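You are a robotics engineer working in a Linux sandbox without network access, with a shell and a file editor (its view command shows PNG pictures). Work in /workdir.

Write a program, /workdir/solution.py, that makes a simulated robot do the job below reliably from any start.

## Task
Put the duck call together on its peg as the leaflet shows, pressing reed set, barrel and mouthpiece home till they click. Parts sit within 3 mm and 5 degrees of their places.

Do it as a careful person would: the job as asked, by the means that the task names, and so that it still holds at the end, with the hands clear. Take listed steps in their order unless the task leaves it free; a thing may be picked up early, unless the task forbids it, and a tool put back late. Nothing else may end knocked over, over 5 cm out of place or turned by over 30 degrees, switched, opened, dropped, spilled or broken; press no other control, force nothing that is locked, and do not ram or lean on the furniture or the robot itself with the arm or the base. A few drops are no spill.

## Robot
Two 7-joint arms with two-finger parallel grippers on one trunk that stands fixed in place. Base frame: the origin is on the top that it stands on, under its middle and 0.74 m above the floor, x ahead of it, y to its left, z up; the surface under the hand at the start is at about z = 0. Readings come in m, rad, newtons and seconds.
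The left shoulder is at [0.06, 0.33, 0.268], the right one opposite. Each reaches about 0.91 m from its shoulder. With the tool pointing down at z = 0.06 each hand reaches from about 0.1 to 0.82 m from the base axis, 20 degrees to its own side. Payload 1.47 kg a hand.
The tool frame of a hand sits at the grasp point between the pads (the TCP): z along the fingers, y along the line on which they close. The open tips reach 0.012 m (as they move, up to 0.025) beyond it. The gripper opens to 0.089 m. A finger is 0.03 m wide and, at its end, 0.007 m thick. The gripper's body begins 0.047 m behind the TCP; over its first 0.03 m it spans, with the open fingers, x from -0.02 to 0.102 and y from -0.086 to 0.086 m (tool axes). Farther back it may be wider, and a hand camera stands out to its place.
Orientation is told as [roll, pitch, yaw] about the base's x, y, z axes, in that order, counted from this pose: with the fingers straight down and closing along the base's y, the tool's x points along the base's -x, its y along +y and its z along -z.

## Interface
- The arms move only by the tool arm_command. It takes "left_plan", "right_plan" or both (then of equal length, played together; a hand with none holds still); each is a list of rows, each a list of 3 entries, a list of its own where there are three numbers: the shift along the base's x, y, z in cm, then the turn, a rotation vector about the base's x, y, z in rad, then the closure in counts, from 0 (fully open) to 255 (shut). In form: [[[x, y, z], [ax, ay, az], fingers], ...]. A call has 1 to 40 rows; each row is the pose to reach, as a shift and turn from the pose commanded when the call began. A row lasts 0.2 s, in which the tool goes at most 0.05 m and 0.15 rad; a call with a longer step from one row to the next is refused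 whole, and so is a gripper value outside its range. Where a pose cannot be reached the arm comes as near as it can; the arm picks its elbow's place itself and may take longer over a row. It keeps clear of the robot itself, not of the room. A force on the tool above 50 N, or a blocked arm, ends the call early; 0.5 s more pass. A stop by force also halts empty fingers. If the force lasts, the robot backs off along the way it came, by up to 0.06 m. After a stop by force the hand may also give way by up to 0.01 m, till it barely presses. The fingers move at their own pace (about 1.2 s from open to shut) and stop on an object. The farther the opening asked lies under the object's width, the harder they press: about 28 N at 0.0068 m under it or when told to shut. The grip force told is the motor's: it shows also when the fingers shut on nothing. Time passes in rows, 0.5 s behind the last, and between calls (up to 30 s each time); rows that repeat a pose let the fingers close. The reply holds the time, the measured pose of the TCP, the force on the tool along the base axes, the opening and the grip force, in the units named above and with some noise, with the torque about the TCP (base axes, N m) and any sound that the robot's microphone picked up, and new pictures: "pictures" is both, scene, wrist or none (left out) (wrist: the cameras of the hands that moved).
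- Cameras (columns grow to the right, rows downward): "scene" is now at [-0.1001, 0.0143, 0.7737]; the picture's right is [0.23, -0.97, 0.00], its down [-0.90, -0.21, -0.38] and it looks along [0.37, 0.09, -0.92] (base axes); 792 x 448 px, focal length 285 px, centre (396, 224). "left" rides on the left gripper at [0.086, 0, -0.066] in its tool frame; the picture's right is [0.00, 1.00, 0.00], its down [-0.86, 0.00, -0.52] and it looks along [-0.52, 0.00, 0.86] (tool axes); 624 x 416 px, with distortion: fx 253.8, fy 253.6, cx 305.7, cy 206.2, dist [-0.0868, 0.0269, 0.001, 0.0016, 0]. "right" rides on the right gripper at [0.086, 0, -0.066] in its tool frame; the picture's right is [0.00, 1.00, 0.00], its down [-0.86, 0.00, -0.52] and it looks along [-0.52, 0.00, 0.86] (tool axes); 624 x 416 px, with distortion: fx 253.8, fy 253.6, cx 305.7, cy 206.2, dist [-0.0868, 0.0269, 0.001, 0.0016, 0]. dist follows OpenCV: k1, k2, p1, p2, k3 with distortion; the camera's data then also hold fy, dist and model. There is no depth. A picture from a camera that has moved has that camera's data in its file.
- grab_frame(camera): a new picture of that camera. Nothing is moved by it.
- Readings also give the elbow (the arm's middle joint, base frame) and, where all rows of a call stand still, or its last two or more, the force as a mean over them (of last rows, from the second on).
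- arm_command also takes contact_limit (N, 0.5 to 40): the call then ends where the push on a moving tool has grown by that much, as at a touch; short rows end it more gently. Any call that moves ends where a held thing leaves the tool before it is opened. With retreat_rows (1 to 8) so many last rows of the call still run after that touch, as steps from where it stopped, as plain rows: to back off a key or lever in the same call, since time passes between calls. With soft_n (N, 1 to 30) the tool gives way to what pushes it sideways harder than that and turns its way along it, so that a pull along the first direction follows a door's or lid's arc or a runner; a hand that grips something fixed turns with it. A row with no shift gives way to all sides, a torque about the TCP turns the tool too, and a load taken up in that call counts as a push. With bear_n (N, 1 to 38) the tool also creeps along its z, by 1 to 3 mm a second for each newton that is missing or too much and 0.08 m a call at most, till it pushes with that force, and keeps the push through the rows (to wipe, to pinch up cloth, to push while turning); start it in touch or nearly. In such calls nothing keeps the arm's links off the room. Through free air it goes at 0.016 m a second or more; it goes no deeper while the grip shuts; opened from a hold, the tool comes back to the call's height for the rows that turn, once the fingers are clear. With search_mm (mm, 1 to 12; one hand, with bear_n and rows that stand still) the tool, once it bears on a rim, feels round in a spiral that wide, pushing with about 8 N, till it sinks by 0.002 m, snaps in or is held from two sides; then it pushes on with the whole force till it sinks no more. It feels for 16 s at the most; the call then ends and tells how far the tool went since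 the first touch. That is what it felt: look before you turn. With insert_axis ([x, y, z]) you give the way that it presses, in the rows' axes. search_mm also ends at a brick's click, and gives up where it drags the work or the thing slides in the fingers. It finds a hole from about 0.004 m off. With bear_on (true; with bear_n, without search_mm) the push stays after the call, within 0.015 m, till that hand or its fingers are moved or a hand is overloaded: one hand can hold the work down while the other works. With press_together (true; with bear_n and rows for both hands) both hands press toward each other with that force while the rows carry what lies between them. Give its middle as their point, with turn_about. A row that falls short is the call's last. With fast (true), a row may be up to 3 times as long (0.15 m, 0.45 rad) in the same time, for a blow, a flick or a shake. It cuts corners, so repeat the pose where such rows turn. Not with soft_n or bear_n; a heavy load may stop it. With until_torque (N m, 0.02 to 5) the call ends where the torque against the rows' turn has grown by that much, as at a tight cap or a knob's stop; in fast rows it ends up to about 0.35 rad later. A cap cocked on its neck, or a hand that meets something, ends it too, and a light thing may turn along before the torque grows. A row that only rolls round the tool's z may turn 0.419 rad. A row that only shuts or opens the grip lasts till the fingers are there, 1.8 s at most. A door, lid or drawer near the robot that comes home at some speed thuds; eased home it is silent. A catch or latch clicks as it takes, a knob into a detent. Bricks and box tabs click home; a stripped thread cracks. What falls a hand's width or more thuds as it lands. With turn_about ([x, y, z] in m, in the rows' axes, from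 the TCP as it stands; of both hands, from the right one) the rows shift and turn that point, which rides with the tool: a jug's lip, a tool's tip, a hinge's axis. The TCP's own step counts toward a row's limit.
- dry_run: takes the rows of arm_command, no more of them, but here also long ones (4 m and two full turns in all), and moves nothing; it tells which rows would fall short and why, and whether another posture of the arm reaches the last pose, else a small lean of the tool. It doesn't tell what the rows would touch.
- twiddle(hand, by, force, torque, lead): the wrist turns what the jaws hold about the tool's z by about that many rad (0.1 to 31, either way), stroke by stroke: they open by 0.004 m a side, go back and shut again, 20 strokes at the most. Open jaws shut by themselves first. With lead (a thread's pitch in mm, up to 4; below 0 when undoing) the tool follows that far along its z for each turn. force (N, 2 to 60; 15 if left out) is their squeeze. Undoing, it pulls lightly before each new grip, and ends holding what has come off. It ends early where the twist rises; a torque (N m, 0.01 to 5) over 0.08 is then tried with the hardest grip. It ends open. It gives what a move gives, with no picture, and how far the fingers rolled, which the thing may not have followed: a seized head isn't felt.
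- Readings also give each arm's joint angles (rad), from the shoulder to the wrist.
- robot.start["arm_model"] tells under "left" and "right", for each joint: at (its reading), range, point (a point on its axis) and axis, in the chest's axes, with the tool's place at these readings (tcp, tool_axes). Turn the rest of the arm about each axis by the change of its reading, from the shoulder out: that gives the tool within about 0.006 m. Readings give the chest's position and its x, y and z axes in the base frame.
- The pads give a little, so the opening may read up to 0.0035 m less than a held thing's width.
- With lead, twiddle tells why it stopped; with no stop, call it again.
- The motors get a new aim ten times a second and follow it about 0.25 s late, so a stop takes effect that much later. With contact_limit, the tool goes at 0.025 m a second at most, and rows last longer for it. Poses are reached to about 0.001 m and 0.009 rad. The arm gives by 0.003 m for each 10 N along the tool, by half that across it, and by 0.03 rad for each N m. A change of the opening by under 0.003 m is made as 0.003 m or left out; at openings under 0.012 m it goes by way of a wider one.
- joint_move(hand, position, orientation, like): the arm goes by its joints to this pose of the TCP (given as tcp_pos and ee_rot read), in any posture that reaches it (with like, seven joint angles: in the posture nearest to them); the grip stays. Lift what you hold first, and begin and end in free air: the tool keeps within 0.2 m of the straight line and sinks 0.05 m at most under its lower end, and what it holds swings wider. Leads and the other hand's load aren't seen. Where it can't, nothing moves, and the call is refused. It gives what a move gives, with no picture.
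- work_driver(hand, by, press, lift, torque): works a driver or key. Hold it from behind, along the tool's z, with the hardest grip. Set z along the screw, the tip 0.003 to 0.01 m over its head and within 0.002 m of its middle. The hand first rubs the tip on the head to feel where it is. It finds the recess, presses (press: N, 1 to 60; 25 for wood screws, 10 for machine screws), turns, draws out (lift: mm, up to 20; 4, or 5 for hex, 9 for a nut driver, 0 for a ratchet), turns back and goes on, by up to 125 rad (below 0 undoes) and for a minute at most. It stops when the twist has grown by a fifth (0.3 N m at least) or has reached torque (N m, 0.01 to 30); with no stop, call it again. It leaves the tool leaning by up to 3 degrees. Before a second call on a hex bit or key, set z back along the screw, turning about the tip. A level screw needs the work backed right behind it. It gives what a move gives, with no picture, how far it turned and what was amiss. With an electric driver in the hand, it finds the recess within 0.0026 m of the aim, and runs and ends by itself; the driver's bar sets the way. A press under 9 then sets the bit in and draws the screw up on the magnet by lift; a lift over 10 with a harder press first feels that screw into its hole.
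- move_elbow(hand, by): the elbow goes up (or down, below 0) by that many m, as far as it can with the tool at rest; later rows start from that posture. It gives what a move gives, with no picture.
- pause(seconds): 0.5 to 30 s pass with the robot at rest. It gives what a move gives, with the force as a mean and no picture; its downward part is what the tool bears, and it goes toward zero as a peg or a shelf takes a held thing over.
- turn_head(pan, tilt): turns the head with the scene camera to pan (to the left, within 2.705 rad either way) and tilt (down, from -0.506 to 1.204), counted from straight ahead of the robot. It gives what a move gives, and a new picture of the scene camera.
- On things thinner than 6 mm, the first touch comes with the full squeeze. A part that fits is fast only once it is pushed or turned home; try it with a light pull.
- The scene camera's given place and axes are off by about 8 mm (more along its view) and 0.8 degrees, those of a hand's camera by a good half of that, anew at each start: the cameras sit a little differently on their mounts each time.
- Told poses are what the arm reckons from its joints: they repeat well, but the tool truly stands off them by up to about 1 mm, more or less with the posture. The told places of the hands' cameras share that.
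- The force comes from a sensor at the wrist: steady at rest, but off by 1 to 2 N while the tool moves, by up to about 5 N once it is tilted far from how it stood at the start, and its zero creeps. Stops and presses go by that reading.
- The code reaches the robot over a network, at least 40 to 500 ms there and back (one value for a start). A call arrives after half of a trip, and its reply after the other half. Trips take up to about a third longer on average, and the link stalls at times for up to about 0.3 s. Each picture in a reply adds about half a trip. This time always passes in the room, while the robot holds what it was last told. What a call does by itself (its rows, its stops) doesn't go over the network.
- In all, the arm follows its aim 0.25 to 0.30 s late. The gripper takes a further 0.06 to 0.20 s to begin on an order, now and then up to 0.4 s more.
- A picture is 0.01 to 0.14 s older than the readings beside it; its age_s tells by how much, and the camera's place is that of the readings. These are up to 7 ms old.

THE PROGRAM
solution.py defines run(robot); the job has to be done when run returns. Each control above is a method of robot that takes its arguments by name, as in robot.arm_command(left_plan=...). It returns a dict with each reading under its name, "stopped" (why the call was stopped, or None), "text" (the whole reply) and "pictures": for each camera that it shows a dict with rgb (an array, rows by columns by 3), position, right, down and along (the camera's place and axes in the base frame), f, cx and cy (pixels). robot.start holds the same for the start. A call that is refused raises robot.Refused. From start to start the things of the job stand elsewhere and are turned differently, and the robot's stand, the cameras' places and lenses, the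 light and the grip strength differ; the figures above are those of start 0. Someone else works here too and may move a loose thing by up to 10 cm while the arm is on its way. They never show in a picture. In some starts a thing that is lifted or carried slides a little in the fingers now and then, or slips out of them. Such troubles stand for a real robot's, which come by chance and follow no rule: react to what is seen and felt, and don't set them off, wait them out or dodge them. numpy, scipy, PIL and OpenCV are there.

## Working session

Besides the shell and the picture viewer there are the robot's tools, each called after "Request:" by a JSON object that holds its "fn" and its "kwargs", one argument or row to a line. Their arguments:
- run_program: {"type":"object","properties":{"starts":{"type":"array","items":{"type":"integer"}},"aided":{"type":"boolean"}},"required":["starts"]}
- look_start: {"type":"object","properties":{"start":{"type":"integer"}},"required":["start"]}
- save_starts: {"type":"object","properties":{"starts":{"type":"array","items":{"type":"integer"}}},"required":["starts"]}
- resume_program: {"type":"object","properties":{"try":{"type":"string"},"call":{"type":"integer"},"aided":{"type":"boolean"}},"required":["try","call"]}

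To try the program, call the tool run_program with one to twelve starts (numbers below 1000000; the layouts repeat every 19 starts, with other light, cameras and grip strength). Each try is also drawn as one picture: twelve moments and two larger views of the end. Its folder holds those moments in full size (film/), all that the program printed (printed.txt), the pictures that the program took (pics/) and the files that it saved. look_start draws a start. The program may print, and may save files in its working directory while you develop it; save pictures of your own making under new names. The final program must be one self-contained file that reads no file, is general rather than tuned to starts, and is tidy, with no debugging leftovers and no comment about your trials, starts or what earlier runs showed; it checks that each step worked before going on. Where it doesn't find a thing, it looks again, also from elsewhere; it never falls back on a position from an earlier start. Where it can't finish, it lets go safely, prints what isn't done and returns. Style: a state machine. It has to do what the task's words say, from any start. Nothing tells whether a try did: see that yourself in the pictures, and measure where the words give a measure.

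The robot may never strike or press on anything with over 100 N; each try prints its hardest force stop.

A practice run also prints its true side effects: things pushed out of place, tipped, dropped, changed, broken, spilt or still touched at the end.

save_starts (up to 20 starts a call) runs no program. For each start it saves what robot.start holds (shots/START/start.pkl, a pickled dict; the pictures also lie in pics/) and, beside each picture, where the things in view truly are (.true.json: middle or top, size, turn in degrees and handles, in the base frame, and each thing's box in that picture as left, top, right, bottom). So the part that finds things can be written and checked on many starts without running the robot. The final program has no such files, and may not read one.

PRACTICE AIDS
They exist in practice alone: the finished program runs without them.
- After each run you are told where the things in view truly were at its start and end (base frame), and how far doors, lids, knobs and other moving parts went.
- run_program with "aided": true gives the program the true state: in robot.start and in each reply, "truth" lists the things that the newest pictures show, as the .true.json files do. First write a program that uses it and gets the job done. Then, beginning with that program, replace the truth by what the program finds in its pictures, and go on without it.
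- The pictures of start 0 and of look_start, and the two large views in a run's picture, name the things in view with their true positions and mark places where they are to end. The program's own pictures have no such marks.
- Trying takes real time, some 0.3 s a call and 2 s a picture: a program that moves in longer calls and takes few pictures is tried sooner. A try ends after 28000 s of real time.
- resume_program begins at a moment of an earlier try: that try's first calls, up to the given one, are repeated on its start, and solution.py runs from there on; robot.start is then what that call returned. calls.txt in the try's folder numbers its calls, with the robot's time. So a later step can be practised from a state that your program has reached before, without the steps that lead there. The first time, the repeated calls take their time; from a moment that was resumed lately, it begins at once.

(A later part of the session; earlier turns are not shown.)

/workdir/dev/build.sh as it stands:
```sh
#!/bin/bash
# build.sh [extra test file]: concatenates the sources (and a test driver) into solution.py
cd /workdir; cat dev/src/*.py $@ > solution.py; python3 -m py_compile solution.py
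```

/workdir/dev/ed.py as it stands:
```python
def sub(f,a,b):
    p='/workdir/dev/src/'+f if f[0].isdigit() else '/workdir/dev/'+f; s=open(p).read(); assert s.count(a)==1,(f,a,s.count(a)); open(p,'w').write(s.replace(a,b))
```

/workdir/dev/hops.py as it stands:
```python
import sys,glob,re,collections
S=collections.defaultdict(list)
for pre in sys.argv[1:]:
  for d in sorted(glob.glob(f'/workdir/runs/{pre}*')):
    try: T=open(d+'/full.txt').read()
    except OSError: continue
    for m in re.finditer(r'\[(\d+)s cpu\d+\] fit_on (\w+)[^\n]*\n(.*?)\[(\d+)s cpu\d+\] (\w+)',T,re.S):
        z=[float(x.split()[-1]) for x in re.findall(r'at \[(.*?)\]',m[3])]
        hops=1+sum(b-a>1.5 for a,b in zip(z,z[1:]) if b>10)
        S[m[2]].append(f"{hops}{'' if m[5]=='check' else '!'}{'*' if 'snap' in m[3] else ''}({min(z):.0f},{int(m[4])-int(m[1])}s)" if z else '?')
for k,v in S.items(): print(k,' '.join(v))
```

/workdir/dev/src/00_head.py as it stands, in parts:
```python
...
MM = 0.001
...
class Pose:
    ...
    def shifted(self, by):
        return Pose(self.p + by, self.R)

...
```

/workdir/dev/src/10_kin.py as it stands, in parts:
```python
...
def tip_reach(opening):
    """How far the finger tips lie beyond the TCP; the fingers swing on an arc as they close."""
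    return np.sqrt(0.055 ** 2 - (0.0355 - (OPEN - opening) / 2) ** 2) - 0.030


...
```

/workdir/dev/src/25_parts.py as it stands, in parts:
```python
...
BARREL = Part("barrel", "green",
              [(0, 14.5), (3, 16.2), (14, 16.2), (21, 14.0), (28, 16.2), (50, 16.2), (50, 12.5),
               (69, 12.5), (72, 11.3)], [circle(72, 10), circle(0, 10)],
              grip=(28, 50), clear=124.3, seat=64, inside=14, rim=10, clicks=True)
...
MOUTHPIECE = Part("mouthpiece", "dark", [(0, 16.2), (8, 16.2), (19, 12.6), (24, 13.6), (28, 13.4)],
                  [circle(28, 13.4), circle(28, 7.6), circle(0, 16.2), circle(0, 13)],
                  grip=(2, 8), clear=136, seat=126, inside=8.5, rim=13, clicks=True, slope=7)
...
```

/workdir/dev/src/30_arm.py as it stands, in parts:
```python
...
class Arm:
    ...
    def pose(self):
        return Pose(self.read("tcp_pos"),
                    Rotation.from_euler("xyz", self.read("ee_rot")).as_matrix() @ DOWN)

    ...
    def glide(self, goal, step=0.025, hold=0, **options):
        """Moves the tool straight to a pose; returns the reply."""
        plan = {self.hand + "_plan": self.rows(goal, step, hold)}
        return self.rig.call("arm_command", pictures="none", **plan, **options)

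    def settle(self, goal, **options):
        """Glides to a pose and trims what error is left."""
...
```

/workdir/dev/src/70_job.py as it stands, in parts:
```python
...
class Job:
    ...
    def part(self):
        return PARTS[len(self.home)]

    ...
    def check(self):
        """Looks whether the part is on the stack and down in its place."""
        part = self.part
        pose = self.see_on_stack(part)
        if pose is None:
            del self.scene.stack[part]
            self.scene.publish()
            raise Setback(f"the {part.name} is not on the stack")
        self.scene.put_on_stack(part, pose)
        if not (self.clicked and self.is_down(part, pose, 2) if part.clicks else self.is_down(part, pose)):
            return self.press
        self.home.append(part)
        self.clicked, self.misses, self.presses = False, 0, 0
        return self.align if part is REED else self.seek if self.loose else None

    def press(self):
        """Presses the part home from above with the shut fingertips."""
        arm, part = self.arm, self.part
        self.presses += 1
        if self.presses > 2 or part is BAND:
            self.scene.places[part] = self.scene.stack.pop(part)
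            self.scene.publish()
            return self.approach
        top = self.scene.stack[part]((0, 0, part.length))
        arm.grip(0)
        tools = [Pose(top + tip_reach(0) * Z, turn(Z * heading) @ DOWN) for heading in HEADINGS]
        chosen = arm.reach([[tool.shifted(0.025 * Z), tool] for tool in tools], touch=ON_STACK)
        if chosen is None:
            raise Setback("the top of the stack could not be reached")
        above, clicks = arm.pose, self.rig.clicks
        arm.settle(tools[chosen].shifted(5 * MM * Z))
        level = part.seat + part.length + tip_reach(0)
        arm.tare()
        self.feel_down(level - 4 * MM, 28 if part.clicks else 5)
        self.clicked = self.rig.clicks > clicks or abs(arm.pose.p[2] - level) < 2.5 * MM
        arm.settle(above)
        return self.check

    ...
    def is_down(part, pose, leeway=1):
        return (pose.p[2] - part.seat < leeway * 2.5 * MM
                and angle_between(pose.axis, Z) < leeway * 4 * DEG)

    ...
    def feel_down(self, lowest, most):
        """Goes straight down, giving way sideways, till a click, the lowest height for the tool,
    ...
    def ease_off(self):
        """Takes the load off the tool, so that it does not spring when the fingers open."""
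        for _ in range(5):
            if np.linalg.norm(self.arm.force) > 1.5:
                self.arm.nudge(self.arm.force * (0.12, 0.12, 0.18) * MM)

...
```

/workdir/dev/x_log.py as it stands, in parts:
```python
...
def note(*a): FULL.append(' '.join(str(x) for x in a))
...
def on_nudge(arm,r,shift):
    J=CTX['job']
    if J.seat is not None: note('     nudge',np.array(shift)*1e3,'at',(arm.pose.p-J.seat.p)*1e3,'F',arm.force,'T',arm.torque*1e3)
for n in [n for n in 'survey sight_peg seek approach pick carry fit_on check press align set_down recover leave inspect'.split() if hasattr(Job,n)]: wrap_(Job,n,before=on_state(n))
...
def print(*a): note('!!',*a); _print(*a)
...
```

Request:
{"fn": "run_program", "kwargs": {
  "starts": [15,16,17,18,2,3],
  "aided": true
}}

```text
start 15: the program ran to its end; ended at 634 s after 409 calls; force stops 0; side effects: none; picture: runs/026_start15/film.png
truly, at the start (base frame, m): call insert middle [0.193, -0.098, 0.032], turned -137.0 degrees; brass band middle [0.293, -0.187, 0.006], turned -122.0 degrees; reed set middle [0.316, -0.059, 0.008], turned -18.0 degrees; call barrel middle [0.201, 0.124, 0.016], turned 174.0 degrees; mouthpiece middle [0.264, 0.139, 0.014], turned -42.0 degrees; leaflet middle [0.533, -0.172, 0.133], turned -98.0 degrees; new impeller middle [0.23, 0.39, 0.012], turned -90.0 degrees
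truly, at the end (base frame, m): call insert middle [0.25, -0.041, 0.05], turned 12.0 degrees; brass band middle [0.25, -0.041, 0.12], turned -96.0 degrees; call barrel middle [0.25, -0.041, 0.1], turned 12.0 degrees; mouthpiece middle [0.251, -0.04, 0.14], turned -38.0 degrees; pump cover middle [0.27, 0.56, 0.139], turned -90.0 degrees; leaflet middle [0.19, -0.811, 0.133], turned 0.0 degrees; scrap tray middle [0.32, 0.76, 0.011], turned -90.0 degrees; leaflet middle [0.539, 0.56, 0.133], turned -90.0 degrees
The duck call is together.

start 16: the program ran to its end; ended at 737 s after 513 calls; force stops 0; side effects: none; picture: runs/026_start16/film.png
truly, at the start (base frame, m): call insert middle [0.172, -0.041, 0.032], turned -26.0 degrees; brass band middle [0.127, 0.202, 0.006], turned -2.0 degrees; reed set middle [0.271, -0.051, 0.008], turned -171.0 degrees; call barrel middle [0.018, 0.147, 0.016], turned -33.0 degrees; mouthpiece middle [0.237, 0.153, 0.014], turned -101.0 degrees; leaflet middle [0.536, -0.053, 0.133], turned -94.0 degrees; pump cover middle [0.27, 0.66, 0.139], turned -90.0 degrees; leaflet middle [0.539, 0.66, 0.133], turned -90.0 degrees; new impeller middle [0.23, 0.49, 0.012], turned -90.0 degrees
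truly, at the end (base frame, m): call insert middle [0.25, 0.06, 0.05], turned -66.0 degrees; brass band middle [0.251, 0.061, 0.12], turned -4.0 degrees; reed set middle [0.25, 0.06, 0.096], turned -91.0 degrees; call barrel middle [0.25, 0.061, 0.1], turned 71.0 degrees; mouthpiece middle [0.251, 0.061, 0.14], turned -100.0 degrees; pump cover middle [0.27, 0.66, 0.139], turned -90.0 degrees; leaflet middle [0.19, -0.711, 0.133], turned 0.0 degrees; leaflet middle [0.539, 0.66, 0.133], turned -90.0 degrees; scrap tray middle [0.32, 0.86, 0.011], turned -90.0 degrees; new impeller middle [0.23, 0.49, 0.012], turned -90.0 degrees
The duck call is together.

start 17: the program ran to its end; ended at 719 s after 430 calls; force stops 0; side effects: none; picture: runs/026_start17/film.png
truly, at the start (base frame, m): call insert middle [0.097, -0.042, 0.032], turned 31.0 degrees; brass band middle [0.212, -0.195, 0.006], turned 162.0 degrees; reed set middle [0.219, 0.026, 0.008], turned 68.0 degrees; call barrel middle [0.092, 0.108, 0.016], turned 30.0 degrees; mouthpiece middle [0.185, 0.197, 0.014], turned -32.0 degrees; leaflet middle [0.461, 0.05, 0.133], turned -75.0 degrees
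truly, at the end (base frame, m): call insert middle [0.15, 0.01, 0.05], turned 60.0 degrees; brass band middle [0.15, 0.01, 0.12], turned 138.0 degrees; call barrel middle [0.15, 0.01, 0.1], turned -131.0 degrees; mouthpiece middle [0.15, 0.01, 0.14], turned -30.0 degrees; leaflet middle [0.439, 0.61, 0.133], turned -90.0 degrees; leaflet middle [0.09, -0.761, 0.133], turned 0.0 degrees
The duck call is together.

start 18: the program ran to its end; ended at 657 s after 460 calls; force stops 0; side effects: none; picture: runs/026_start18/film.png
truly, at the start (base frame, m): call insert middle [0.113, -0.012, 0.032], turned 120.0 degrees; brass band middle [0.17, -0.084, 0.006], turned 179.0 degrees; reed set middle [0.068, 0.147, 0.008], turned 30.0 degrees; call barrel middle [0.354, 0.036, 0.016], turned 57.0 degrees; mouthpiece middle [0.26, 0.228, 0.014], turned 130.0 degrees; leaflet middle [0.517, 0.051, 0.133], turned -89.0 degrees; new impeller middle [0.23, 0.49, 0.012], turned -90.0 degrees; pump cover middle [0.27, 0.66, 0.139], turned -90.0 degrees
truly, at the end (base frame, m): call insert middle [0.25, 0.06, 0.05], turned 36.0 degrees; brass band middle [0.249, 0.06, 0.12], turned -146.0 degrees; call barrel middle [0.25, 0.06, 0.1], turned -170.0 degrees; mouthpiece middle [0.25, 0.06, 0.141], turned 136.0 degrees; pump cover middle [0.27, 0.66, 0.139], turned -90.0 degrees; leaflet middle [0.19, -0.711, 0.133], turned 0.0 degrees; leaflet middle [0.539, 0.66, 0.133], turned -90.0 degrees; scrap tray middle [0.32, 0.86, 0.011], turned -90.0 degrees; new impeller middle [0.23, 0.49, 0.012], turned -90.0 degrees
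The duck call is together.

start 2: the program ran to its end; ended at 731 s after 408 calls; force stops 0; side effects: none; picture: runs/026_start2/film.png
truly, at the start (base frame, m): call insert middle [0.289, -0.114, 0.032], turned -78.0 degrees; brass band middle [0.186, 0.124, 0.006], turned 25.0 degrees; reed set middle [0.259, 0.109, 0.008], turned 175.0 degrees; call barrel middle [0.367, -0.171, 0.016], turned 53.0 degrees; mouthpiece middle [0.382, 0.243, 0.014], turned 164.0 degrees; leaflet middle [0.539, -0.079, 0.133], turned -86.0 degrees; new impeller middle [0.23, 0.39, 0.012], turned -90.0 degrees; pump cover middle [0.27, 0.56, 0.139], turned -90.0 degrees; leaflet middle [0.539, 0.56, 0.133], turned -90.0 degrees
truly, at the end (base frame, m): call insert middle [0.25, -0.04, 0.05], turned -32.0 degrees; brass band middle [0.249, -0.041, 0.12], turned 0.0 degrees; call barrel middle [0.25, -0.041, 0.1], turned -150.0 degrees; mouthpiece middle [0.249, -0.041, 0.141], turned 139.0 degrees; pump cover middle [0.27, 0.56, 0.139], turned -90.0 degrees; leaflet middle [0.19, -0.811, 0.133], turned 0.0 degrees; scrap tray middle [0.32, 0.76, 0.011], turned -90.0 degrees; leaflet middle [0.539, 0.56, 0.133], turned -90.0 degrees
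The duck call is together.

start 3: the program ran to its end; ended at 556 s after 389 calls; force stops 0; side effects: none; picture: runs/026_start3/film.png
truly, at the start (base frame, m): call insert middle [0.106, -0.091, 0.032], turned 5.0 degrees; brass band middle [0.306, 0.079, 0.006], turned -165.0 degrees; reed set middle [0.258, -0.023, 0.008], turned -163.0 degrees; call barrel middle [0.105, 0.129, 0.016], turned -63.0 degrees; mouthpiece middle [0.204, 0.174, 0.014], turned 22.0 degrees; leaflet middle [0.479, 0.136, 0.133], turned -101.0 degrees
truly, at the end (base frame, m): call insert middle [0.2, 0.06, 0.05], turned -146.0 degrees; brass band middle [0.2, 0.059, 0.12], turned -141.0 degrees; reed set middle [0.2, 0.06, 0.096], turned -91.0 degrees; call barrel middle [0.2, 0.06, 0.1], turned -135.0 degrees; mouthpiece middle [0.2, 0.06, 0.14], turned -10.0 degrees; pump cover middle [0.22, 0.66, 0.139], turned -90.0 degrees; leaflet middle [0.489, 0.66, 0.133], turned -90.0 degrees; leaflet middle [0.14, -0.711, 0.133], turned 0.0 degrees; scrap tray middle [0.27, 0.86, 0.011], turned -90.0 degrees
The duck call is together.
```

```bash
cd /workdir/dev; python3 hops.py 026; grep -h "missed at" ../runs/026*/full.txt; for d in ../runs/026*; do echo $d $(grep -E "on stack" $d/full.txt | grep -E "0\.09[5-7]\]" | sed -E 's/.*yaw (\S+) (\S+) .*\], (\S+), .*/\1(\2)=\3/' | tail -4) $(grep -cE "REFUSED|DRY" $d/full.txt) $(grep -oE "\] (inspect|press|set_down|recover)" $d/full.txt); done
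```

```text
insert 1(0,31s) 1(-0,28s) 1(-0,46s) 1(0,28s) 1(-0,36s) 1(-0,30s)
reed 1*(-0,39s) 1*(-1,35s) 1*(-2,39s) 1*(-2,34s) 1*(-1,44s) 1*(-1,32s)
barrel 1*(1,55s) 3*(0,75s) 1*(2,61s) 1*(1,53s) 1*(2,65s) 1*(0,52s)
band 2(-1,43s) 6(-0,100s) 1(0,73s) 6(-1,102s) 1(1,35s) 1(-0,29s)
mouthpiece 1*(-0,47s) 6*(-2,114s) 1*(0,52s) 1*(0,47s) 1*(-0,56s) 1*(0,44s)
   missed at [ 0.2 -0.6] lever [-2.7 20.2] False next [0.  0.5]
   missed at [-0.1  0.5] lever [ 4.3 -0.1] True next [ 1.2 -0.2]
   missed at [1.3 0.5] lever [19.9 -4. ] True next [2.8 0. ]
   missed at [0.6 1. ] lever [ -7.6 -17.6] True next [-0.2 -0.5]
   missed at [0.6 0.1] lever [13.1 -4.3] True next [-0.5 -1. ]
   missed at [-0.3 -0.3] lever [6.8 2.8] True next [ 1.8 -0.8]
   missed at [ 2.6 -0.2] lever [25.7 -6.1] False next [ 1.8 -0.8]
   missed at [ 1.9 -0. ] lever [ 17.9 -10.3] False next [ 3.5 -0.8]
   missed at [0.6 0.3] lever [-4.2 21.6] True next [0.2 1.8]
   missed at [0.8 1.9] lever [ -9.  -16.3] True next [-0.8 -0.5]
   missed at [-0.2 -0.1] lever [ 10.3 -21.4] True next [ 0.2 -1.5]
   missed at [ 0.3 -1.5] lever [ 5.8 14.9] True next [-0.2  1.2]
   missed at [0.  1.6] lever [9.4 0.5] True next [2.  0.8]
   missed at [ 0.7 -0.4] lever [ 11.9 -10.6] False next [ 1.2 -1. ]
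   missed at [ 1.5 -1.2] lever [ 7.8 15. ] False next [ 1.8 -0.5]
   missed at [ 2.  -0.6] lever [ 2.8 -0.1] False next [ 2.5 -0.5]
   missed at [ 2.2 -0.5] lever [-19.6  16.1] False next [1.5 0. ]
   missed at [ 2.2 -0.5] lever [-7.7 -2.2] False next [ 1.2 -0.2]
../runs/026_start15 47.5(0.45)=126.0 46.6(0.51)=126.0 34.6(0.63)=126.0 -179.4(0.54)=-90.0 0
../runs/026_start16 -119.9(0.76)=-31.0 -120.2(0.63)=-31.0 -179.9(0.59)=-90.0 0
../runs/026_start17 149.0(0.54)=-121.0 148.7(0.58)=-121.0 -179.7(0.54)=-90.0 0
../runs/026_start18 -55.3(0.79)=29.0 -60.9(0.71)=29.0 -179.5(0.64)=-90.0 0
../runs/026_start2 115.8(0.49)=-154.0 114.4(0.63)=-154.0 116.3(0.61)=-154.0 -179.6(0.61)=-90.0 0
../runs/026_start3 -75.4(0.71)=15.0 -74.1(0.55)=15.0 178.3(0.59)=-91.0 0
```

View /workdir/runs/026_start17/film.png

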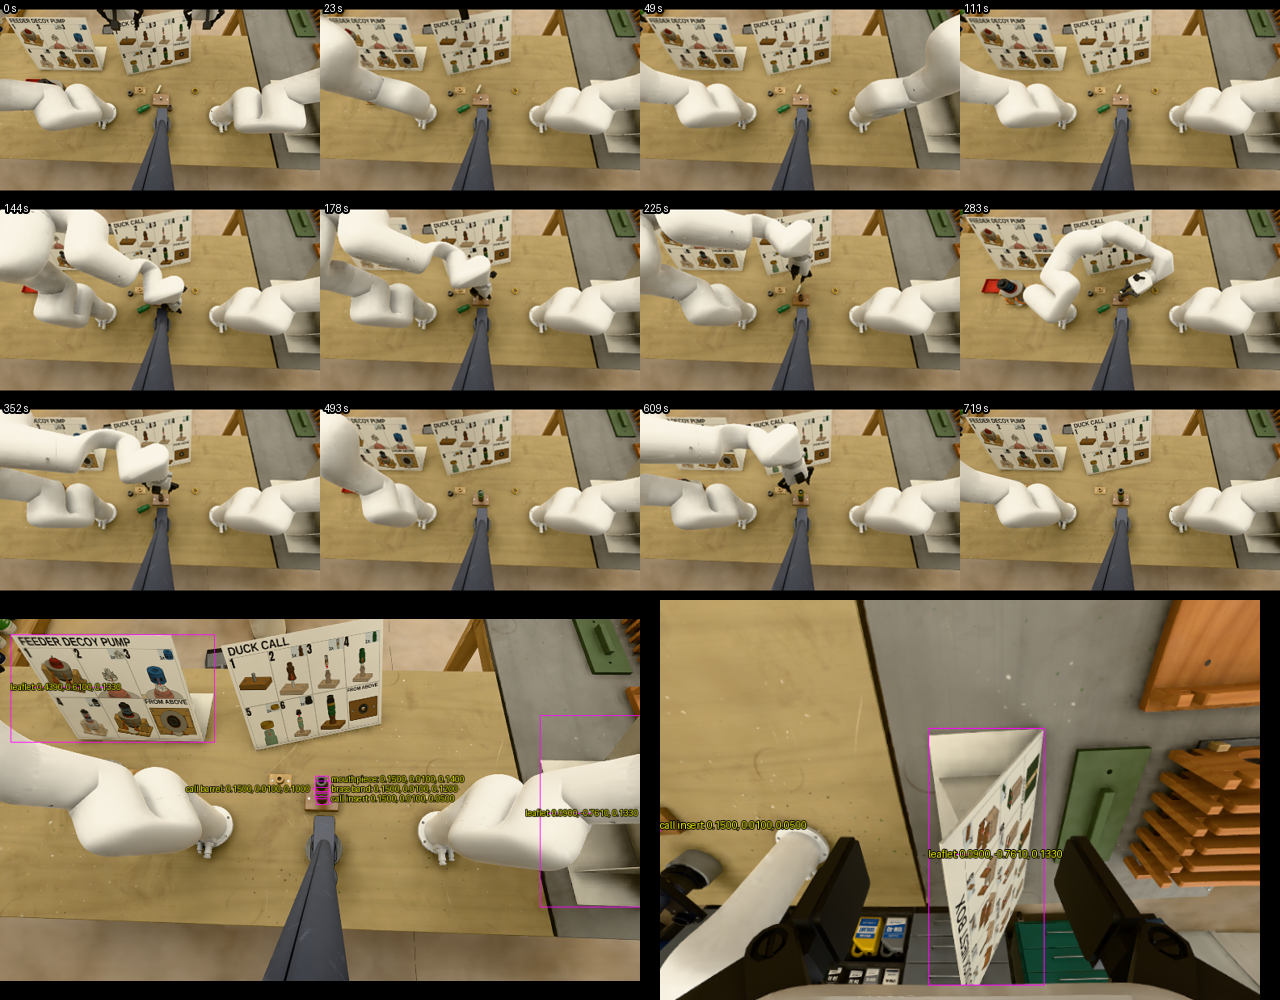

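```bash
cd /workdir/runs && awk '/carry mouthpiece/{c++} c==1' 026_start16/full.txt | sed -E 's/ +/ /g; s/nudge \[[^]]*\]//' | head -60 | cut -c1-120; python3 ../dev/brief.py 026_start1[68] | grep -E "band|mout" | cut -c1-200
```

```text
[602s cpu49] carry mouthpiece right
 pic 34 held err d[0.5 0.2 0.4] 0deg w 33.3
[614s cpu49] fit_on mouthpiece right
  at [ 0.9 -0.3 14.8] F [ 0.1 0.3 -0.1] T [-50. -10. 10.]
  at [ 0.3 0. 10.4] F [-0.2 -0.1 0.4] T [ 0. -10. -10.]
  at [ 0.3 0.1 10.4] F [ 0. -0.3 2.8] T [ 50. 20. -10.]
  at [ 0.3 0.1 10.3] F [-0.1 -0.2 2.7] T [ 40. 0. -10.]
  at [ 0.6 0.4 10.2] F [-0.2 0. 4.1] T [ 40. 0. -10.]
  at [ 0.6 0.3 10.2] F [-0.1 -0.2 4. ] T [80. 20. 0.]
 missed at [0.6 0.3] lever [-4.2 21.6] True next [0.2 1.8]
  at [ 0.3 2. 13. ] F [-0.5 0. -0.1] T [ 0. -60. 0.]
  at [ 0. 1.8 10.3] F [0.3 0.1 0.6] T [-40. 40. 0.]
  at [ 0.1 1.9 10.3] F [ 0.4 -0.2 3. ] T [-60. 40. 0.]
  at [ 0.1 1.9 10.3] F [ 0.5 -0.4 2.9] T [-40. 50. -10.]
  at [ 0.4 2.3 10.3] F [ 0.5 -0.6 4.4] T [-80. 40. 0.]
  at [ 0.8 1.9 10.3] F [0.3 0. 4.2] T [-70. 30. 0.]
 missed at [0.8 1.9] lever [ -9. -16.3] True next [-0.8 -0.5]
  at [-0.8 -0.9 13.3] F [ 0.3 -0.4 0. ] T [ 40. 50. -10.]
  at [-0.6 -0.5 10.2] F [0.3 0.2 0.8] T [-20. 60. 10.]
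  at [-0.5 -0.4 10.1] F [0.3 0.1 3.1] T [-60. 20. 10.]
  at [-0.5 -0.4 10.1] F [ 0.3 -0.1 3.1] T [-10. 10. 0.]
  at [-0.2 -0.1 10.1] F [ 0.4 -0.1 4.7] T [-80. -20. 0.]
  at [-0.2 -0.1 10.1] F [0.1 0. 4.6] T [-100. -50. 0.]
 missed at [-0.2 -0.1] lever [ 10.3 -21.4] True next [ 0.2 -1.5]
  at [-0.1 -1.9 13.4] F [0. 0.5 0.3] T [-50. 0. 10.]
  at [ 0.2 -1.8 10.4] F [ 0. -0.1 0.3] T [-10. -10. -10.]
  at [ 0.2 -1.6 10.4] F [ 0.1 -0.3 2.5] T [40. 40. 0.]
  at [ 0.2 -1.7 10.4] F [-0.1 -0.2 2.7] T [30. 0. 0.]
  at [ 0.3 -1.5 10.2] F [-0.5 -0.1 4. ] T [80. 10. 0.]
  at [ 0.3 -1.5 10.2] F [-0.4 0. 3.9] T [ 70. 20. -10.]
  at [ 0.3 -1.5 10.2] F [-0.5 0. 4.1] T [ 60. -10. 0.]
 missed at [ 0.3 -1.5] lever [ 5.8 14.9] True next [-0.2 1.2]
  at [-0.2 1.4 12. ] F [ 0. -0.2 -0.2] T [ 10. -20. -10.]
  at [ 0.1 1.5 10. ] F [-0.1 -0.1 0.7] T [10. 0. 0.]
  at [0.2 1.7 9.9] F [ 0. -0.4 3. ] T [ 20. -30. -10.]
  at [0.2 1.7 9.9] F [ 0. -0.2 3. ] T [-20. -20. 0.]
  at [0. 1.6 9.9] F [ 0.5 -0.4 4.6] T [-10. -30. -10.]
  at [0. 1.6 9.9] F [ 0.3 -0.4 4.5] T [-10. -50. 0.]
 missed at [0. 1.6] lever [9.4 0.5] True next [2. 0.8]
  at [ 2. 1.5 13.1] F [ 0. -0.2 0.3] T [30. 10. 0.]
  at [2.2 1.5 8.5] F [-0.2 0.2 0.6] T [-40. -20. 10.]
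  at [1.1 1.4 8.1] F [0.4 0.1 2. ] T [-20. -40. 10.]
  at [1.3 1.4 7.8] F [0.3 0. 2.4] T [-20. -60. 10.]
  at [1.6 1.7 7.3] F [0.3 0.1 3.5] T [-90. -30. 10.]
  at [1.6 1.7 7.2] F [ 0.4 -0.2 3.8] T [-50. 10. 10.]
  at [1.6 1.7 7.2] F [ 0.4 -0.1 3.6] T [-60. -10. 10.]
  at [1.7 1.3 7.1] F [-0.1 0.3 4.1] T [-40. -20. 10.]
  at [1.9 2. 6.8] F [-0.3 -0.7 5.7] T [-50. 0. 10.]
  at [2.2 2. 6.6] F [-0.3 -0.3 6. ] T [-60. 40. 0.]
  at [2.3 2.2 6.3] F [-0.6 -0.8 7.2] T [-30. 60. 10.]
  at [2.4 2.2 6.2] F [-0.8 -0.9 7.7] T [-50. 60. 10.]
  at [2. 2.5 5.9] F [ 0.1 -1.1 9. ] T [-110. 40. 10.]
  at [2.3 2.2 5.8] F [-0.9 -0.1 9.1] T [-70. 40. 10.]
  at [2.4 2.7 5. ] F [-1.1 -1.4 10. ] T [-80. 80. 20.]
  at [2.1 2.4 4.8] F [-0.5 -1.1 10.5] T [-50. 60. 10.]
  at [1.9 2.4 4.5] F [-0.5 -1.1 11.4] T [-70. 60. 20.]
  at [1.8 2.3 4.4] F [-0.4 -1.2 12.1] T [-90. 80. 10.]
  at [1.8 2.5 4. ] F [-0.7 -1.5 12.9] T [-90. 60. 20.]
  at [1.8 2.2 3.9] F [-0.8 -0.8 13.5] T [-50. 70. 20.]
 heard snap
  band: g(0, 1)/57 pickR #30 d[0.3 -0.4 0.6] 0deg w 33.7 fit_on #31 on[1.9 -0.5 -0.7]t1.8 s0.74 e[-0.9 -1.1 -1.7]
  mout: g(0, 1)/54 pickR #34 d[0.5 0.2 0.4] 0deg w 33.3 fit_on *snap #35 on[1.6 2. 0.5]t0.7 s0.81 e[-0.1 0.6 0.5]
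```

```bash
cd /workdir/runs && for d in 02[456]*; do echo $d $(grep -oE "peg +\[[^]]*\]" $d/full.txt | tr -s ' ' | tr '\n' ' ') $(grep -E "on stack" $d/full.txt | grep -vE "0\.09[5-7]\]" | sed -E 's/.*\[\(\[(.*)\], .*, (.*)\)\]/\1 t\2;/' | uniq | tr -d ' ' | sed 's/0\././g'); done
```

```text
024_start0 peg [200.7 10.1 9. ] peg [199.4 9.1 9. ] .199,.01,.051t0; .2,.01,.1t2; .2,.01,.12t1; .2,.01,.14t0;
024_start4 peg [199.8 -90.6 9. ] peg [199.4 -90.5 9. ] .2,-.09,.051t0; .2,-.091,.1t0; .199,-.09,.12t0; .2,-.09,.14t0;
024_start5 peg [250. -39.4 9. ] peg [249.4 -40.3 9. ] .25,-.04,.051t0; .25,-.04,.1t0; .25,-.04,.12t0; .249,-.04,.14t1;
024_start6 peg [200.8 9.4 9. ] peg [199.6 9.4 9. ] .199,.01,.051t0; .2,.009,.101t0; .199,.008,.134t13; .2,.009,.12t1; .2,.011,.141t3;
024_start7 peg [250.2 -39.3 9. ] peg [249.7 -40.2 9. ] .25,-.039,.051t0; .249,-.04,.101t0; .249,-.041,.121t0; .25,-.04,.14t1;
024_start8 peg [249.8 -39.8 9. ] peg [249.4 -40.6 9. ] .249,-.04,.051t0; .249,-.04,.101t0; .251,-.041,.121t1; .249,-.04,.14t0;
025_start10 peg [250.1 10. 9. ] peg [249.8 9.6 9. ] .25,.011,.051t0; .25,.009,.1t0; .251,.01,.12t0; .25,.01,.14t0;
025_start11 peg [250.3 -40.4 9. ] peg [250. -40.2 9. ] .25,-.041,.051t0; .249,-.04,.101t0; .251,-.041,.12t1; .25,-.04,.14t0;
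025_start12 peg [250. -38.1 9. ] peg [249.3 -39.9 9. ] .25,-.04,.051t0; .25,-.04,.101t0; .25,-.04,.121t0; .25,-.04,.14t1;
025_start13 peg [249.7 160.3 9. ] peg [249.3 159.4 9. ] .249,.16,.051t0; .25,.16,.1t0; .249,.159,.12t0; .25,.16,.14t0;
025_start14 peg [249.4 -89.6 9. ] peg [250. -90.2 9. ] .25,-.089,.051t0; .25,-.09,.1t1; .249,-.09,.12t0; .25,-.09,.14t0;
025_start9 peg [249.6 -89.9 9. ] peg [249.5 -90.1 9. ] .25,-.09,.051t0; .25,-.089,.101t1; .25,-.089,.121t1; .25,-.09,.14t0;
026_start15 peg [250.6 -40.9 9. ] peg [250.6 -39.9 9. ] .25,-.04,.051t0; .25,-.039,.101t0; .25,-.039,.121t0; .251,-.04,.14t1;
026_start16 peg [250. 60.2 9. ] peg [249.1 59.5 9. ] .249,.06,.051t0; .252,.059,.101t4; .252,.06,.121t2; .251,.061,.14t1;
026_start17 peg [149.2 9.8 9. ] peg [150.4 9.7 9. ] .151,.01,.051t0; .149,.01,.1t1; .15,.01,.12t1; .15,.01,.14t0;
026_start18 peg [249.9 60.3 9. ] peg [249.1 60. 9. ] .249,.06,.051t0; .25,.059,.101t0; .25,.059,.121t1; .25,.06,.141t3;
026_start2 peg [250.2 -40.5 9. ] peg [249.6 -40. 9. ] .249,-.04,.051t0; .249,-.04,.101t1; .249,-.04,.121t0; .249,-.041,.141t2;
026_start3 peg [200.2 59.9 9. ] peg [199.5 58.9 9. ] .199,.06,.051t0; .2,.059,.1t0; .2,.06,.12t0; .2,.06,.14t1;
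```

```bash
cd /workdir/dev && python3 - <<'E'
from ed import sub
sub('70_job.py','''        if not (self.clicked and self.is_down(part, pose, 2) if part.clicks else self.is_down(part, pose)):
            return self.press
''','''        home = self.clicked and self.is_down(part, pose, 2) if part.clicks else self.is_down(part, pose)
        if not home or part in (BARREL, MOUTHPIECE) and not self.presses:       # these can click askew
            return self.press
''')
sub('70_job.py','''        """Presses the part home from above with the shut fingertips."""''','''        """Presses the part home and square from above with the shut fingertips."""''')
sub('70_job.py','''        self.feel_down(level - 4 * MM, 28 if part.clicks else 5)
        self.clicked = self.rig.clicks > clicks or abs(arm.pose.p[2] - level) < 2.5 * MM
''','''        for _ in range(2):      # a click ends the first push
            self.feel_down(level - 4 * MM, 22 if part.clicks else 5)
        self.clicked |= self.rig.clicks > clicks or abs(arm.pose.p[2] - level) < 2 * MM
        self.ease_off()
''')
sub('70_job.py','''        arm.settle(tools[chosen].shifted(5 * MM * Z))
''','''        arm.glide(tools[chosen].shifted(5 * MM * Z), step=0.005, contact_limit=5)
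''')
sub('x_log.py',"""    if J.seat is not None: note(""","""    if CTX['state']=='press': note('     push',np.array(shift)*1e3,'at',(arm.pose.p-J.scene.peg-(J.part.seat+J.part.length+tip_reach(0))*Z)*1e3,'F',arm.force)
    elif J.seat is not None: note(""")
E
cat > tilts.py <<'E'
import sys,glob,re
for pre in sys.argv[1:]:
  for d in sorted(glob.glob(f'/workdir/runs/{pre}*')):
    out=d.split('/')[-1]; last=None
    for l in open(d+'/full.txt'):
        m=re.match(r'\[\d+s cpu\d+\] (\w+) (\w*)',l)
        if m: st,part=m[1],m[2]; out+=' P' if st=='press' else ''
        m=re.search(r'on stack.*tilt (\S+) .*\[\(\[(.*)\], (.*), (.*)\)\]',l)
        if m:
            if st=='align': s=f'yaw{float(m[3]):.0f}'
            else: s=f"{part[:3]} z{float(m[2].split(',')[2])*1e3:.0f} t{m[4]}"
            if s!=last and not (part=='reed' and m[4]=='0'): out+=' '+s+(f'({m[1]})' if m[4]!='0' else '')
            last=s
    print(out)
E
python3 tilts.py 026; cd /workdir && sh dev/build.sh dev/x_log.py; grep -n "" runs/026_start18/calls.txt | tail -22 | cut -c1-120
```

```text
026_start15 ins z51 t0 yaw126 yaw-90 bar z101 t0 ban z121 t0 mou z140 t1(0.5)
026_start16 ins z51 t0 yaw-31 yaw-90 bar z101 t4(3.2) ban z121 t2(1.8) mou z140 t1(0.7)
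026_start17 ins z51 t0 yaw-121 yaw-90 bar z100 t1(0.9) ban z120 t1(1.0) mou z140 t0
026_start18 ins z51 t0 yaw29 yaw-90 bar z101 t0 ban z121 t1(1.1) mou z141 t3(2.2)
026_start2 ins z51 t0 yaw-154 yaw-90 bar z101 t1(1.1) ban z121 t0 mou z141 t2(1.1)
026_start3 ins z51 t0 yaw15 yaw-91 bar z100 t0 ban z120 t0 mou z140 t1(0.4)
439:439 629.3 s arm_command
440:440 630.5 s arm_command
441:441 631.8 s arm_command
442:442 633.0 s arm_command
443:443 634.3 s arm_command
444:444 635.5 s arm_command
445:445 636.7 s arm_command
446:446 638.0 s arm_command
447:447 639.2 s arm_command
448:448 640.5 s arm_command
449:449 641.7 s arm_command
450:450 642.9 s arm_command
451:451 644.4 s arm_command
452:452 645.8 s arm_command
453:453 646.9 s arm_command
454:454 647.9 s arm_command
455:455 649.5 s arm_command
456:456 650.7 s joint_move
457:457 651.8 s pause
458:458 651.9 s grab_frame
459:459 654.8 s joint_move
460:460 656.8 s joint_move
```

Request:
{"fn": "run_program", "kwargs": {
  "starts": [35,37,25,21,19,28,20,24],
  "aided": true
}}

```text
start 35: the program ran to its end; ended at 661 s after 470 calls; force stops 0; side effects: none; picture: runs/027_start35/film.png
truly, at the start (base frame, m): call insert middle [0.172, -0.041, 0.032], turned -26.0 degrees; brass band middle [0.127, 0.202, 0.006], turned -2.0 degrees; reed set middle [0.271, -0.051, 0.008], turned -171.0 degrees; call barrel middle [0.018, 0.147, 0.016], turned -33.0 degrees; mouthpiece middle [0.237, 0.153, 0.014], turned -101.0 degrees; leaflet middle [0.536, -0.053, 0.133], turned -94.0 degrees; pump cover middle [0.27, 0.66, 0.139], turned -90.0 degrees; leaflet middle [0.539, 0.66, 0.133], turned -90.0 degrees
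truly, at the end (base frame, m): call insert middle [0.25, 0.06, 0.05], turned -78.0 degrees; brass band middle [0.25, 0.059, 0.12], turned -31.0 degrees; reed set middle [0.25, 0.06, 0.096], turned -92.0 degrees; call barrel middle [0.25, 0.06, 0.1], turned 73.0 degrees; mouthpiece middle [0.25, 0.06, 0.14], turned -97.0 degrees; pump cover middle [0.27, 0.66, 0.139], turned -90.0 degrees; leaflet middle [0.19, -0.711, 0.133], turned 0.0 degrees; leaflet middle [0.539, 0.66, 0.133], turned -90.0 degrees; scrap tray middle [0.32, 0.86, 0.011], turned -90.0 degrees; new impeller middle [0.23, 0.49, 0.012], turned -90.0 degrees
The duck call is together.

start 37: the program ran to its end; ended at 703 s after 500 calls; force stops 0; side effects: none; picture: runs/027_start37/film.png
truly, at the start (base frame, m): call insert middle [0.113, -0.012, 0.032], turned 120.0 degrees; brass band middle [0.17, -0.084, 0.006], turned 179.0 degrees; reed set middle [0.068, 0.147, 0.008], turned 30.0 degrees; call barrel middle [0.354, 0.036, 0.016], turned 57.0 degrees; mouthpiece middle [0.26, 0.228, 0.014], turned 130.0 degrees; leaflet middle [0.517, 0.051, 0.133], turned -89.0 degrees; new impeller middle [0.23, 0.49, 0.012], turned -90.0 degrees; pump cover middle [0.27, 0.66, 0.139], turned -90.0 degrees
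truly, at the end (base frame, m): call insert middle [0.25, 0.06, 0.05], turned 16.0 degrees; brass band middle [0.25, 0.06, 0.12], turned -138.0 degrees; reed set middle [0.25, 0.06, 0.096], turned -90.0 degrees; call barrel middle [0.25, 0.06, 0.1], turned -145.0 degrees; mouthpiece middle [0.25, 0.06, 0.14], turned 135.0 degrees; pump cover middle [0.27, 0.66, 0.139], turned -90.0 degrees; leaflet middle [0.19, -0.711, 0.133], turned 0.0 degrees; leaflet middle [0.539, 0.66, 0.133], turned -90.0 degrees; scrap tray middle [0.32, 0.86, 0.011], turned -90.0 degrees; new impeller middle [0.23, 0.49, 0.012], turned -90.0 degrees
The duck call is together.

start 25: the program ran to its end; ended at 1148 s after 852 calls; force stops 0; side effects: none; picture: runs/027_start25/film.png
truly, at the start (base frame, m): call insert middle [0.161, 0.129, 0.032], turned 133.0 degrees; brass band middle [0.215, -0.111, 0.006], turned 164.0 degrees; reed set middle [0.058, 0.088, 0.008], turned 156.0 degrees; call barrel middle [0.271, 0.252, 0.016], turned -89.0 degrees; mouthpiece middle [0.118, 0.017, 0.014], turned 110.0 degrees; leaflet middle [0.458, -0.018, 0.133], turned -78.0 degrees; pump cover middle [0.22, 0.61, 0.139], turned -90.0 degrees; new impeller middle [0.18, 0.44, 0.012], turned -90.0 degrees; leaflet middle [0.489, 0.61, 0.133], turned -90.0 degrees
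truly, at the end (base frame, m): call insert middle [0.2, 0.01, 0.05], turned -1.0 degrees; brass band middle [0.2, 0.011, 0.12], turned -172.0 degrees; call barrel middle [0.2, 0.01, 0.1], turned -13.0 degrees; mouthpiece middle [0.2, 0.01, 0.14], turned 88.0 degrees; pump cover middle [0.22, 0.61, 0.139], turned -90.0 degrees; leaflet middle [0.489, 0.61, 0.133], turned -90.0 degrees; leaflet middle [0.14, -0.761, 0.133], turned 0.0 degrees; scrap tray middle [0.27, 0.81, 0.011], turned -90.0 degrees
inspect: no way to take the mouthpiece was found
check: the mouthpiece is not on the stack
The duck call is together.

start 21: the program ran to its end; ended at 815 s after 575 calls; force stops 0; side effects: none; picture: runs/027_start21/film.png
truly, at the start (base frame, m): call insert middle [0.289, -0.114, 0.032], turned -78.0 degrees; brass band middle [0.186, 0.124, 0.006], turned 25.0 degrees; reed set middle [0.259, 0.109, 0.008], turned 175.0 degrees; call barrel middle [0.367, -0.171, 0.016], turned 53.0 degrees; mouthpiece middle [0.382, 0.243, 0.014], turned 164.0 degrees; leaflet middle [0.539, -0.079, 0.133], turned -86.0 degrees; new impeller middle [0.23, 0.39, 0.012], turned -90.0 degrees; pump cover middle [0.27, 0.56, 0.139], turned -90.0 degrees
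truly, at the end (base frame, m): call insert middle [0.25, -0.04, 0.05], turned -119.0 degrees; brass band middle [0.249, -0.04, 0.12], turned 19.0 degrees; call barrel middle [0.25, -0.04, 0.1], turned -151.0 degrees; mouthpiece middle [0.25, -0.04, 0.14], turned -65.0 degrees; pump cover middle [0.27, 0.56, 0.139], turned -90.0 degrees; leaflet middle [0.19, -0.811, 0.133], turned 0.0 degrees; scrap tray middle [0.32, 0.76, 0.011], turned -90.0 degrees; leaflet middle [0.539, 0.56, 0.133], turned -90.0 degrees
check: the mouthpiece is not on the stack
The duck call is together.

start 19: the program ran to its end; ended at 646 s after 462 calls; force stops 0; side effects: none; picture: runs/027_start19/film.png
truly, at the start (base frame, m): call insert middle [0.212, -0.217, 0.032], turned -142.0 degrees; brass band middle [0.068, 0.06, 0.006], turned 17.0 degrees; reed set middle [0.191, 0.151, 0.008], turned 43.0 degrees; call barrel middle [0.224, 0.238, 0.016], turned -121.0 degrees; mouthpiece middle [0.313, 0.252, 0.014], turned 105.0 degrees; leaflet middle [0.506, 0.007, 0.133], turned -107.0 degrees; leaflet middle [0.489, 0.61, 0.133], turned -90.0 degrees
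truly, at the end (base frame, m): call insert middle [0.2, 0.01, 0.05], turned 112.0 degrees; brass band middle [0.199, 0.01, 0.12], turned 16.0 degrees; call barrel middle [0.2, 0.01, 0.1], turned -28.0 degrees; mouthpiece middle [0.2, 0.01, 0.14], turned 106.0 degrees; pump cover middle [0.22, 0.61, 0.139], turned -90.0 degrees; leaflet middle [0.489, 0.61, 0.133], turned -90.0 degrees; leaflet middle [0.14, -0.761, 0.133], turned 0.0 degrees; scrap tray middle [0.27, 0.81, 0.011], turned -90.0 degrees
The duck call is together.

start 28: the program ran to its end; ended at 919 s after 581 calls; force stops 0; side effects: none; picture: runs/027_start28/film.png
truly, at the start (base frame, m): call insert middle [0.326, -0.07, 0.032], turned -104.0 degrees; brass band middle [0.216, -0.331, 0.006], turned -81.0 degrees; reed set middle [0.173, -0.101, 0.008], turned 49.0 degrees; call barrel middle [0.22, -0.212, 0.016], turned 13.0 degrees; mouthpiece middle [0.269, 0.043, 0.014], turned 77.0 degrees; leaflet middle [0.49, -0.014, 0.133], turned -90.0 degrees
truly, at the end (base frame, m): call insert middle [0.25, -0.09, 0.05], turned -45.0 degrees; brass band middle [0.251, -0.091, 0.12], turned -72.0 degrees; call barrel middle [0.25, -0.09, 0.1], turned 107.0 degrees; mouthpiece middle [0.25, -0.09, 0.14], turned 98.0 degrees; pump cover middle [0.27, 0.51, 0.139], turned -90.0 degrees; scrap tray middle [0.32, 0.71, 0.011], turned -90.0 degrees; leaflet middle [0.19, -0.861, 0.133], turned 0.0 degrees; leaflet middle [0.539, 0.51, 0.133], turned -90.0 degrees
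pick: a move was stopped: stopped in row 5 (left hand): the held thing left the tool; the commanded pose is now the measured one
carry: a move was stopped: stopped (left hand): the held thing left the tool; the commanded pose is now the measured one
set_down: a move was stopped: stopped (left hand): the held thing left the tool; the commanded pose is now the measured one
carry: a move was stopped: stopped (left hand): the held thing left the tool; the commanded pose is now the measured one
The duck call is together.

start 20: the program ran to its end; ended at 717 s after 509 calls; force stops 0; side effects: none; picture: runs/027_start20/film.png
truly, at the start (base frame, m): call insert middle [0.367, -0.016, 0.032], turned -129.0 degrees; brass band middle [0.306, -0.171, 0.006], turned 126.0 degrees; reed set middle [0.228, 0.2, 0.008], turned 70.0 degrees; call barrel middle [0.339, 0.207, 0.016], turned -98.0 degrees; mouthpiece middle [0.175, 0.098, 0.014], turned -151.0 degrees; leaflet middle [0.53, -0.167, 0.133], turned -92.0 degrees; pump cover middle [0.27, 0.56, 0.139], turned -90.0 degrees; leaflet middle [0.539, 0.56, 0.133], turned -90.0 degrees; new impeller middle [0.23, 0.39, 0.012], turned -90.0 degrees
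truly, at the end (base frame, m): call insert middle [0.25, -0.04, 0.05], turned 119.0 degrees; brass band middle [0.249, -0.04, 0.12], turned 107.0 degrees; call barrel middle [0.25, -0.04, 0.1], turned -155.0 degrees; mouthpiece middle [0.25, -0.04, 0.14], turned -155.0 degrees; pump cover middle [0.27, 0.56, 0.139], turned -90.0 degrees; leaflet middle [0.19, -0.811, 0.133], turned 0.0 degrees; scrap tray middle [0.32, 0.76, 0.011], turned -90.0 degrees; leaflet middle [0.539, 0.56, 0.133], turned -90.0 degrees
The duck call is together.

start 24: the program ran to its end; ended at 725 s after 509 calls; force stops 0; side effects: none; picture: runs/027_start24/film.png
truly, at the start (base frame, m): call insert middle [0.289, 0.029, 0.032], turned 110.0 degrees; brass band middle [0.357, -0.131, 0.006], turned -74.0 degrees; reed set middle [0.222, -0.12, 0.008], turned -70.0 degrees; call barrel middle [0.093, -0.104, 0.016], turned 151.0 degrees; mouthpiece middle [0.274, 0.195, 0.014], turned -79.0 degrees; leaflet middle [0.528, -0.138, 0.133], turned -91.0 degrees
truly, at the end (base frame, m): call insert middle [0.25, -0.04, 0.05], turned 148.0 degrees; brass band middle [0.249, -0.041, 0.12], turned -61.0 degrees; call barrel middle [0.25, -0.04, 0.1], turned -26.0 degrees; mouthpiece middle [0.25, -0.04, 0.14], turned -77.0 degrees; pump cover middle [0.27, 0.56, 0.139], turned -90.0 degrees; leaflet middle [0.19, -0.811, 0.133], turned 0.0 degrees; scrap tray middle [0.32, 0.76, 0.011], turned -90.0 degrees; leaflet middle [0.539, 0.56, 0.133], turned -90.0 degrees
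The duck call is together.
```

```bash
cd /workdir/dev; python3 tilts.py 027; python3 hops.py 027; for s in 25 21; do python3 brief.py 027_start$s | grep mout | cut -c1-900; done; grep -A22 "press mouthpiece" ../runs/027_start37/full.txt | sed -E 's/ +/ /g' | cut -c1-100
```

```text
027_start19 ins z51 t0 yaw25 yaw-90 bar z100 t1(0.4) P bar z100 t0 ban z120 t0 mou z140 t0 P
027_start20 ins z51 t0 yaw30 yaw-90 bar z101 t0 P bar z100 t0 ban z120 t0 mou z140 t0 P
027_start21 ins z51 t0 yaw-68 yaw-89 bar z101 t0 P bar z100 t0 ban z120 t0 mou z15 t97(0.5) mou z140 t2(1.0) P mou z140 t0
027_start24 ins z51 t0 yaw-149 yaw-91 bar z100 t1(1.1) P bar z100 t0 ban z120 t0 mou z140 t0 P
027_start25 ins z51 t0 yaw43 yaw-88 yaw-92 bar z101 t1(2.5) P bar z100 t0 ban z120 t0 mou z14 t0 mou z140 t1(0.4) P mou z140 t0
027_start28 ins z51 t0 yaw-148 yaw-90 bar z100 t2(1.7) P bar z100 t0 ban z120 t0 mou z140 t1(0.1) P mou z140 t0
027_start35 ins z51 t0 yaw-29 yaw-91 bar z100 t1(2.4) P bar z100 t0 ban z120 t0 mou z140 t1(1.3) P mou z140 t0
027_start37 ins z51 t0 yaw29 yaw-91 bar z100 t2(2.0) P bar z100 t0 ban z120 t0 mou z140 t1(0.7) P mou z140 t0
insert 1(-0,37s) 1(-0,27s) 1(-0,34s) 1(0,26s) 1(-0,26s) 1(-0,29s) 1(0,26s) 1(-0,28s)
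reed 1*(-0,27s) 1*(-1,32s) 1*(-0,33s) 1*(-0,31s) 1*(-0,32s) 2*(-0,56s) 1*(-0,32s) 1*(-1,35s)
barrel 1*(0,48s) 1*(1,46s) 1*(1,54s) 1*(2,57s) 1*(1,47s) 1*(2,55s) 1*(0,59s) 1*(0,58s)
band 1(-0,28s) 2(-0,41s) 2(-0,42s) 3(-0,62s) 4(-1,111s) 1(-0,34s) 1(2,31s) 1(-0,27s)
mouthpiece 1*(0,50s) 1*(0,46s) 1(3,61s) 1*(-0,38s) 1*(0,46s) 1*(0,36s) 1*(-1,51s) 1*(0,43s) 1*(-0,44s)
  mout: inspect <!! inspect: no way to take the mouthpiece was found> recover g(36, -1)/54 pickR g(36, -1)/54 pickR g(36, -1)/54 pickR g(36, -1)/54 pickR lost#51 g(36, -1)/54 pickL g(36, -1)/54 pickL g(36, -1)/54 pickL g(36, -1)/54 pickL lost#64 #83 on[-0.3 -0.2 1.9]t0.1 s0.01 e[81. -7.3 127.9] #84 on[-0.8 -1.7 -1.2]t1.6 s0.02 e[80.2 -9.1 124.8] #85 on[0.8 0.3 3.3]t0.6 s0.04 e[82.1 -6.8 129.3] <!! check: the mouthpiece is not on the stack> recover g(36, -1)/40 pickR #89 d[-0.7 -0. -0.2] 0deg w 33.7 fit_on *snap #90 on[1. 1. 0.3]t0.4 s0.82 e[0.2 0.8 0.3] press #91 on[0.9 1.3 0.1]t0.4 s0.79 e[0.2 1.1 0.1]
  mout: g(0, 1)/54 pickL #34 d[0.6 1. -1.2] 0deg w 33.3 fit_on *thud #35 on[-0.1 -0.1 1.4]t0.5 s0.02 e[142. 51.7 126.4] #36 on[1.1 -1.2 12.2]t1.1 s0.01 e[143.3 50.3 137.2] #37 on[-0.9 0.2 0.5]t0.2 s0.02 e[141.1 51.9 125.5] <!! check: the mouthpiece is not on the stack> recover g(90, -1)/54 pickL #41 d[0.3 0.2 0.] 0deg w 33.3 fit_on *snap #42 on[1. -0.5 0.8]t1.0 s0.86 e[0.9 -0. 0.8] press #43 on[1.2 -0.2 0.2]t0.1 s0.85 e[0.2 -0.5 0.2]
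[648s cpu55] press mouthpiece right
 push [0. 0. 0.] at [0.3 0.3 4.8] F [0.3 0. 0.2]
 push [0. 0. 0.] at [ 0.7 -0. 0. ] F [-0.2 0. 0.4]
 push [-0. 0. -0.8] at [ 0.8 0.2 -0.1] F [0. 0.1 2.2]
 push [ 0. 0. -0.8] at [ 0.9 0.4 -0.2] F [-0.4 -0.5 4.4]
 push [-0.1 -0.1 -0.8] at [ 0.9 0.4 -0.2] F [-0.5 -0.5 4.6]
 push [-0.1 -0.1 -0.8] at [ 1. 1.1 -0.2] F [-0.6 -1. 6.2]
 push [-0.1 -0.1 -0.8] at [ 0.7 0.8 -0.3] F [-0.1 -1.4 7.6]
 push [-0. -0.2 -0.8] at [ 0.7 0.8 -0.3] F [-0.1 -1.2 7.4]
 push [-0. -0.2 -0.8] at [ 1.1 0.8 -0.3] F [-0.9 -1.4 9.4]
 push [-0.1 -0.2 -0.8] at [ 0.9 1. -0.3] F [-0.9 -1.9 11.2]
 push [-0.1 -0.2 -0.8] at [ 0.9 0.7 -0.3] F [-0.7 -1.6 12.5]
 push [-0.1 -0.2 -0.8] at [ 0.9 1.2 -0.3] F [-1. -2.4 14.2]
 push [-0.1 -0.3 -0.8] at [ 1. 1.2 -0.3] F [-1.2 -2.6 15.9]
 push [-0.2 -0.3 -0.8] at [ 1. 1.2 -0.3] F [-1.1 -2.6 15.9]
 push [-0.1 -0.3 -0.8] at [ 1. 0.9 -0.3] F [-1.5 -2. 17. ]
 push [-0.2 -0.3 -0.8] at [ 0.8 0.8 -0.4] F [-0.3 -2.2 18.4]
 push [-0. -0.3 -0.8] at [ 1.1 1. -0.4] F [-1.6 -2.7 20.3]
 push [-0.2 -0.4 -0.8] at [ 0.9 0.7 -0.4] F [-0.9 -2. 21.6]
 push [-0.1 -0.3 -0.8] at [ 0.8 0.7 -0.4] F [-0.7 -2.1 21.4]
 push [-0.1 -0.3 -0.8] at [ 0.8 0.7 -0.4] F [-0.6 -2.1 23.1]
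 push [-0.1 -0.3 -0. ] at [ 0.8 0.7 -0.4] F [-0.9 -1.9 23.1]
 push [-0.1 -0.2 -0. ] at [ 0.8 0.7 -0.4] F [-0.8 -2.1 23.1]
```

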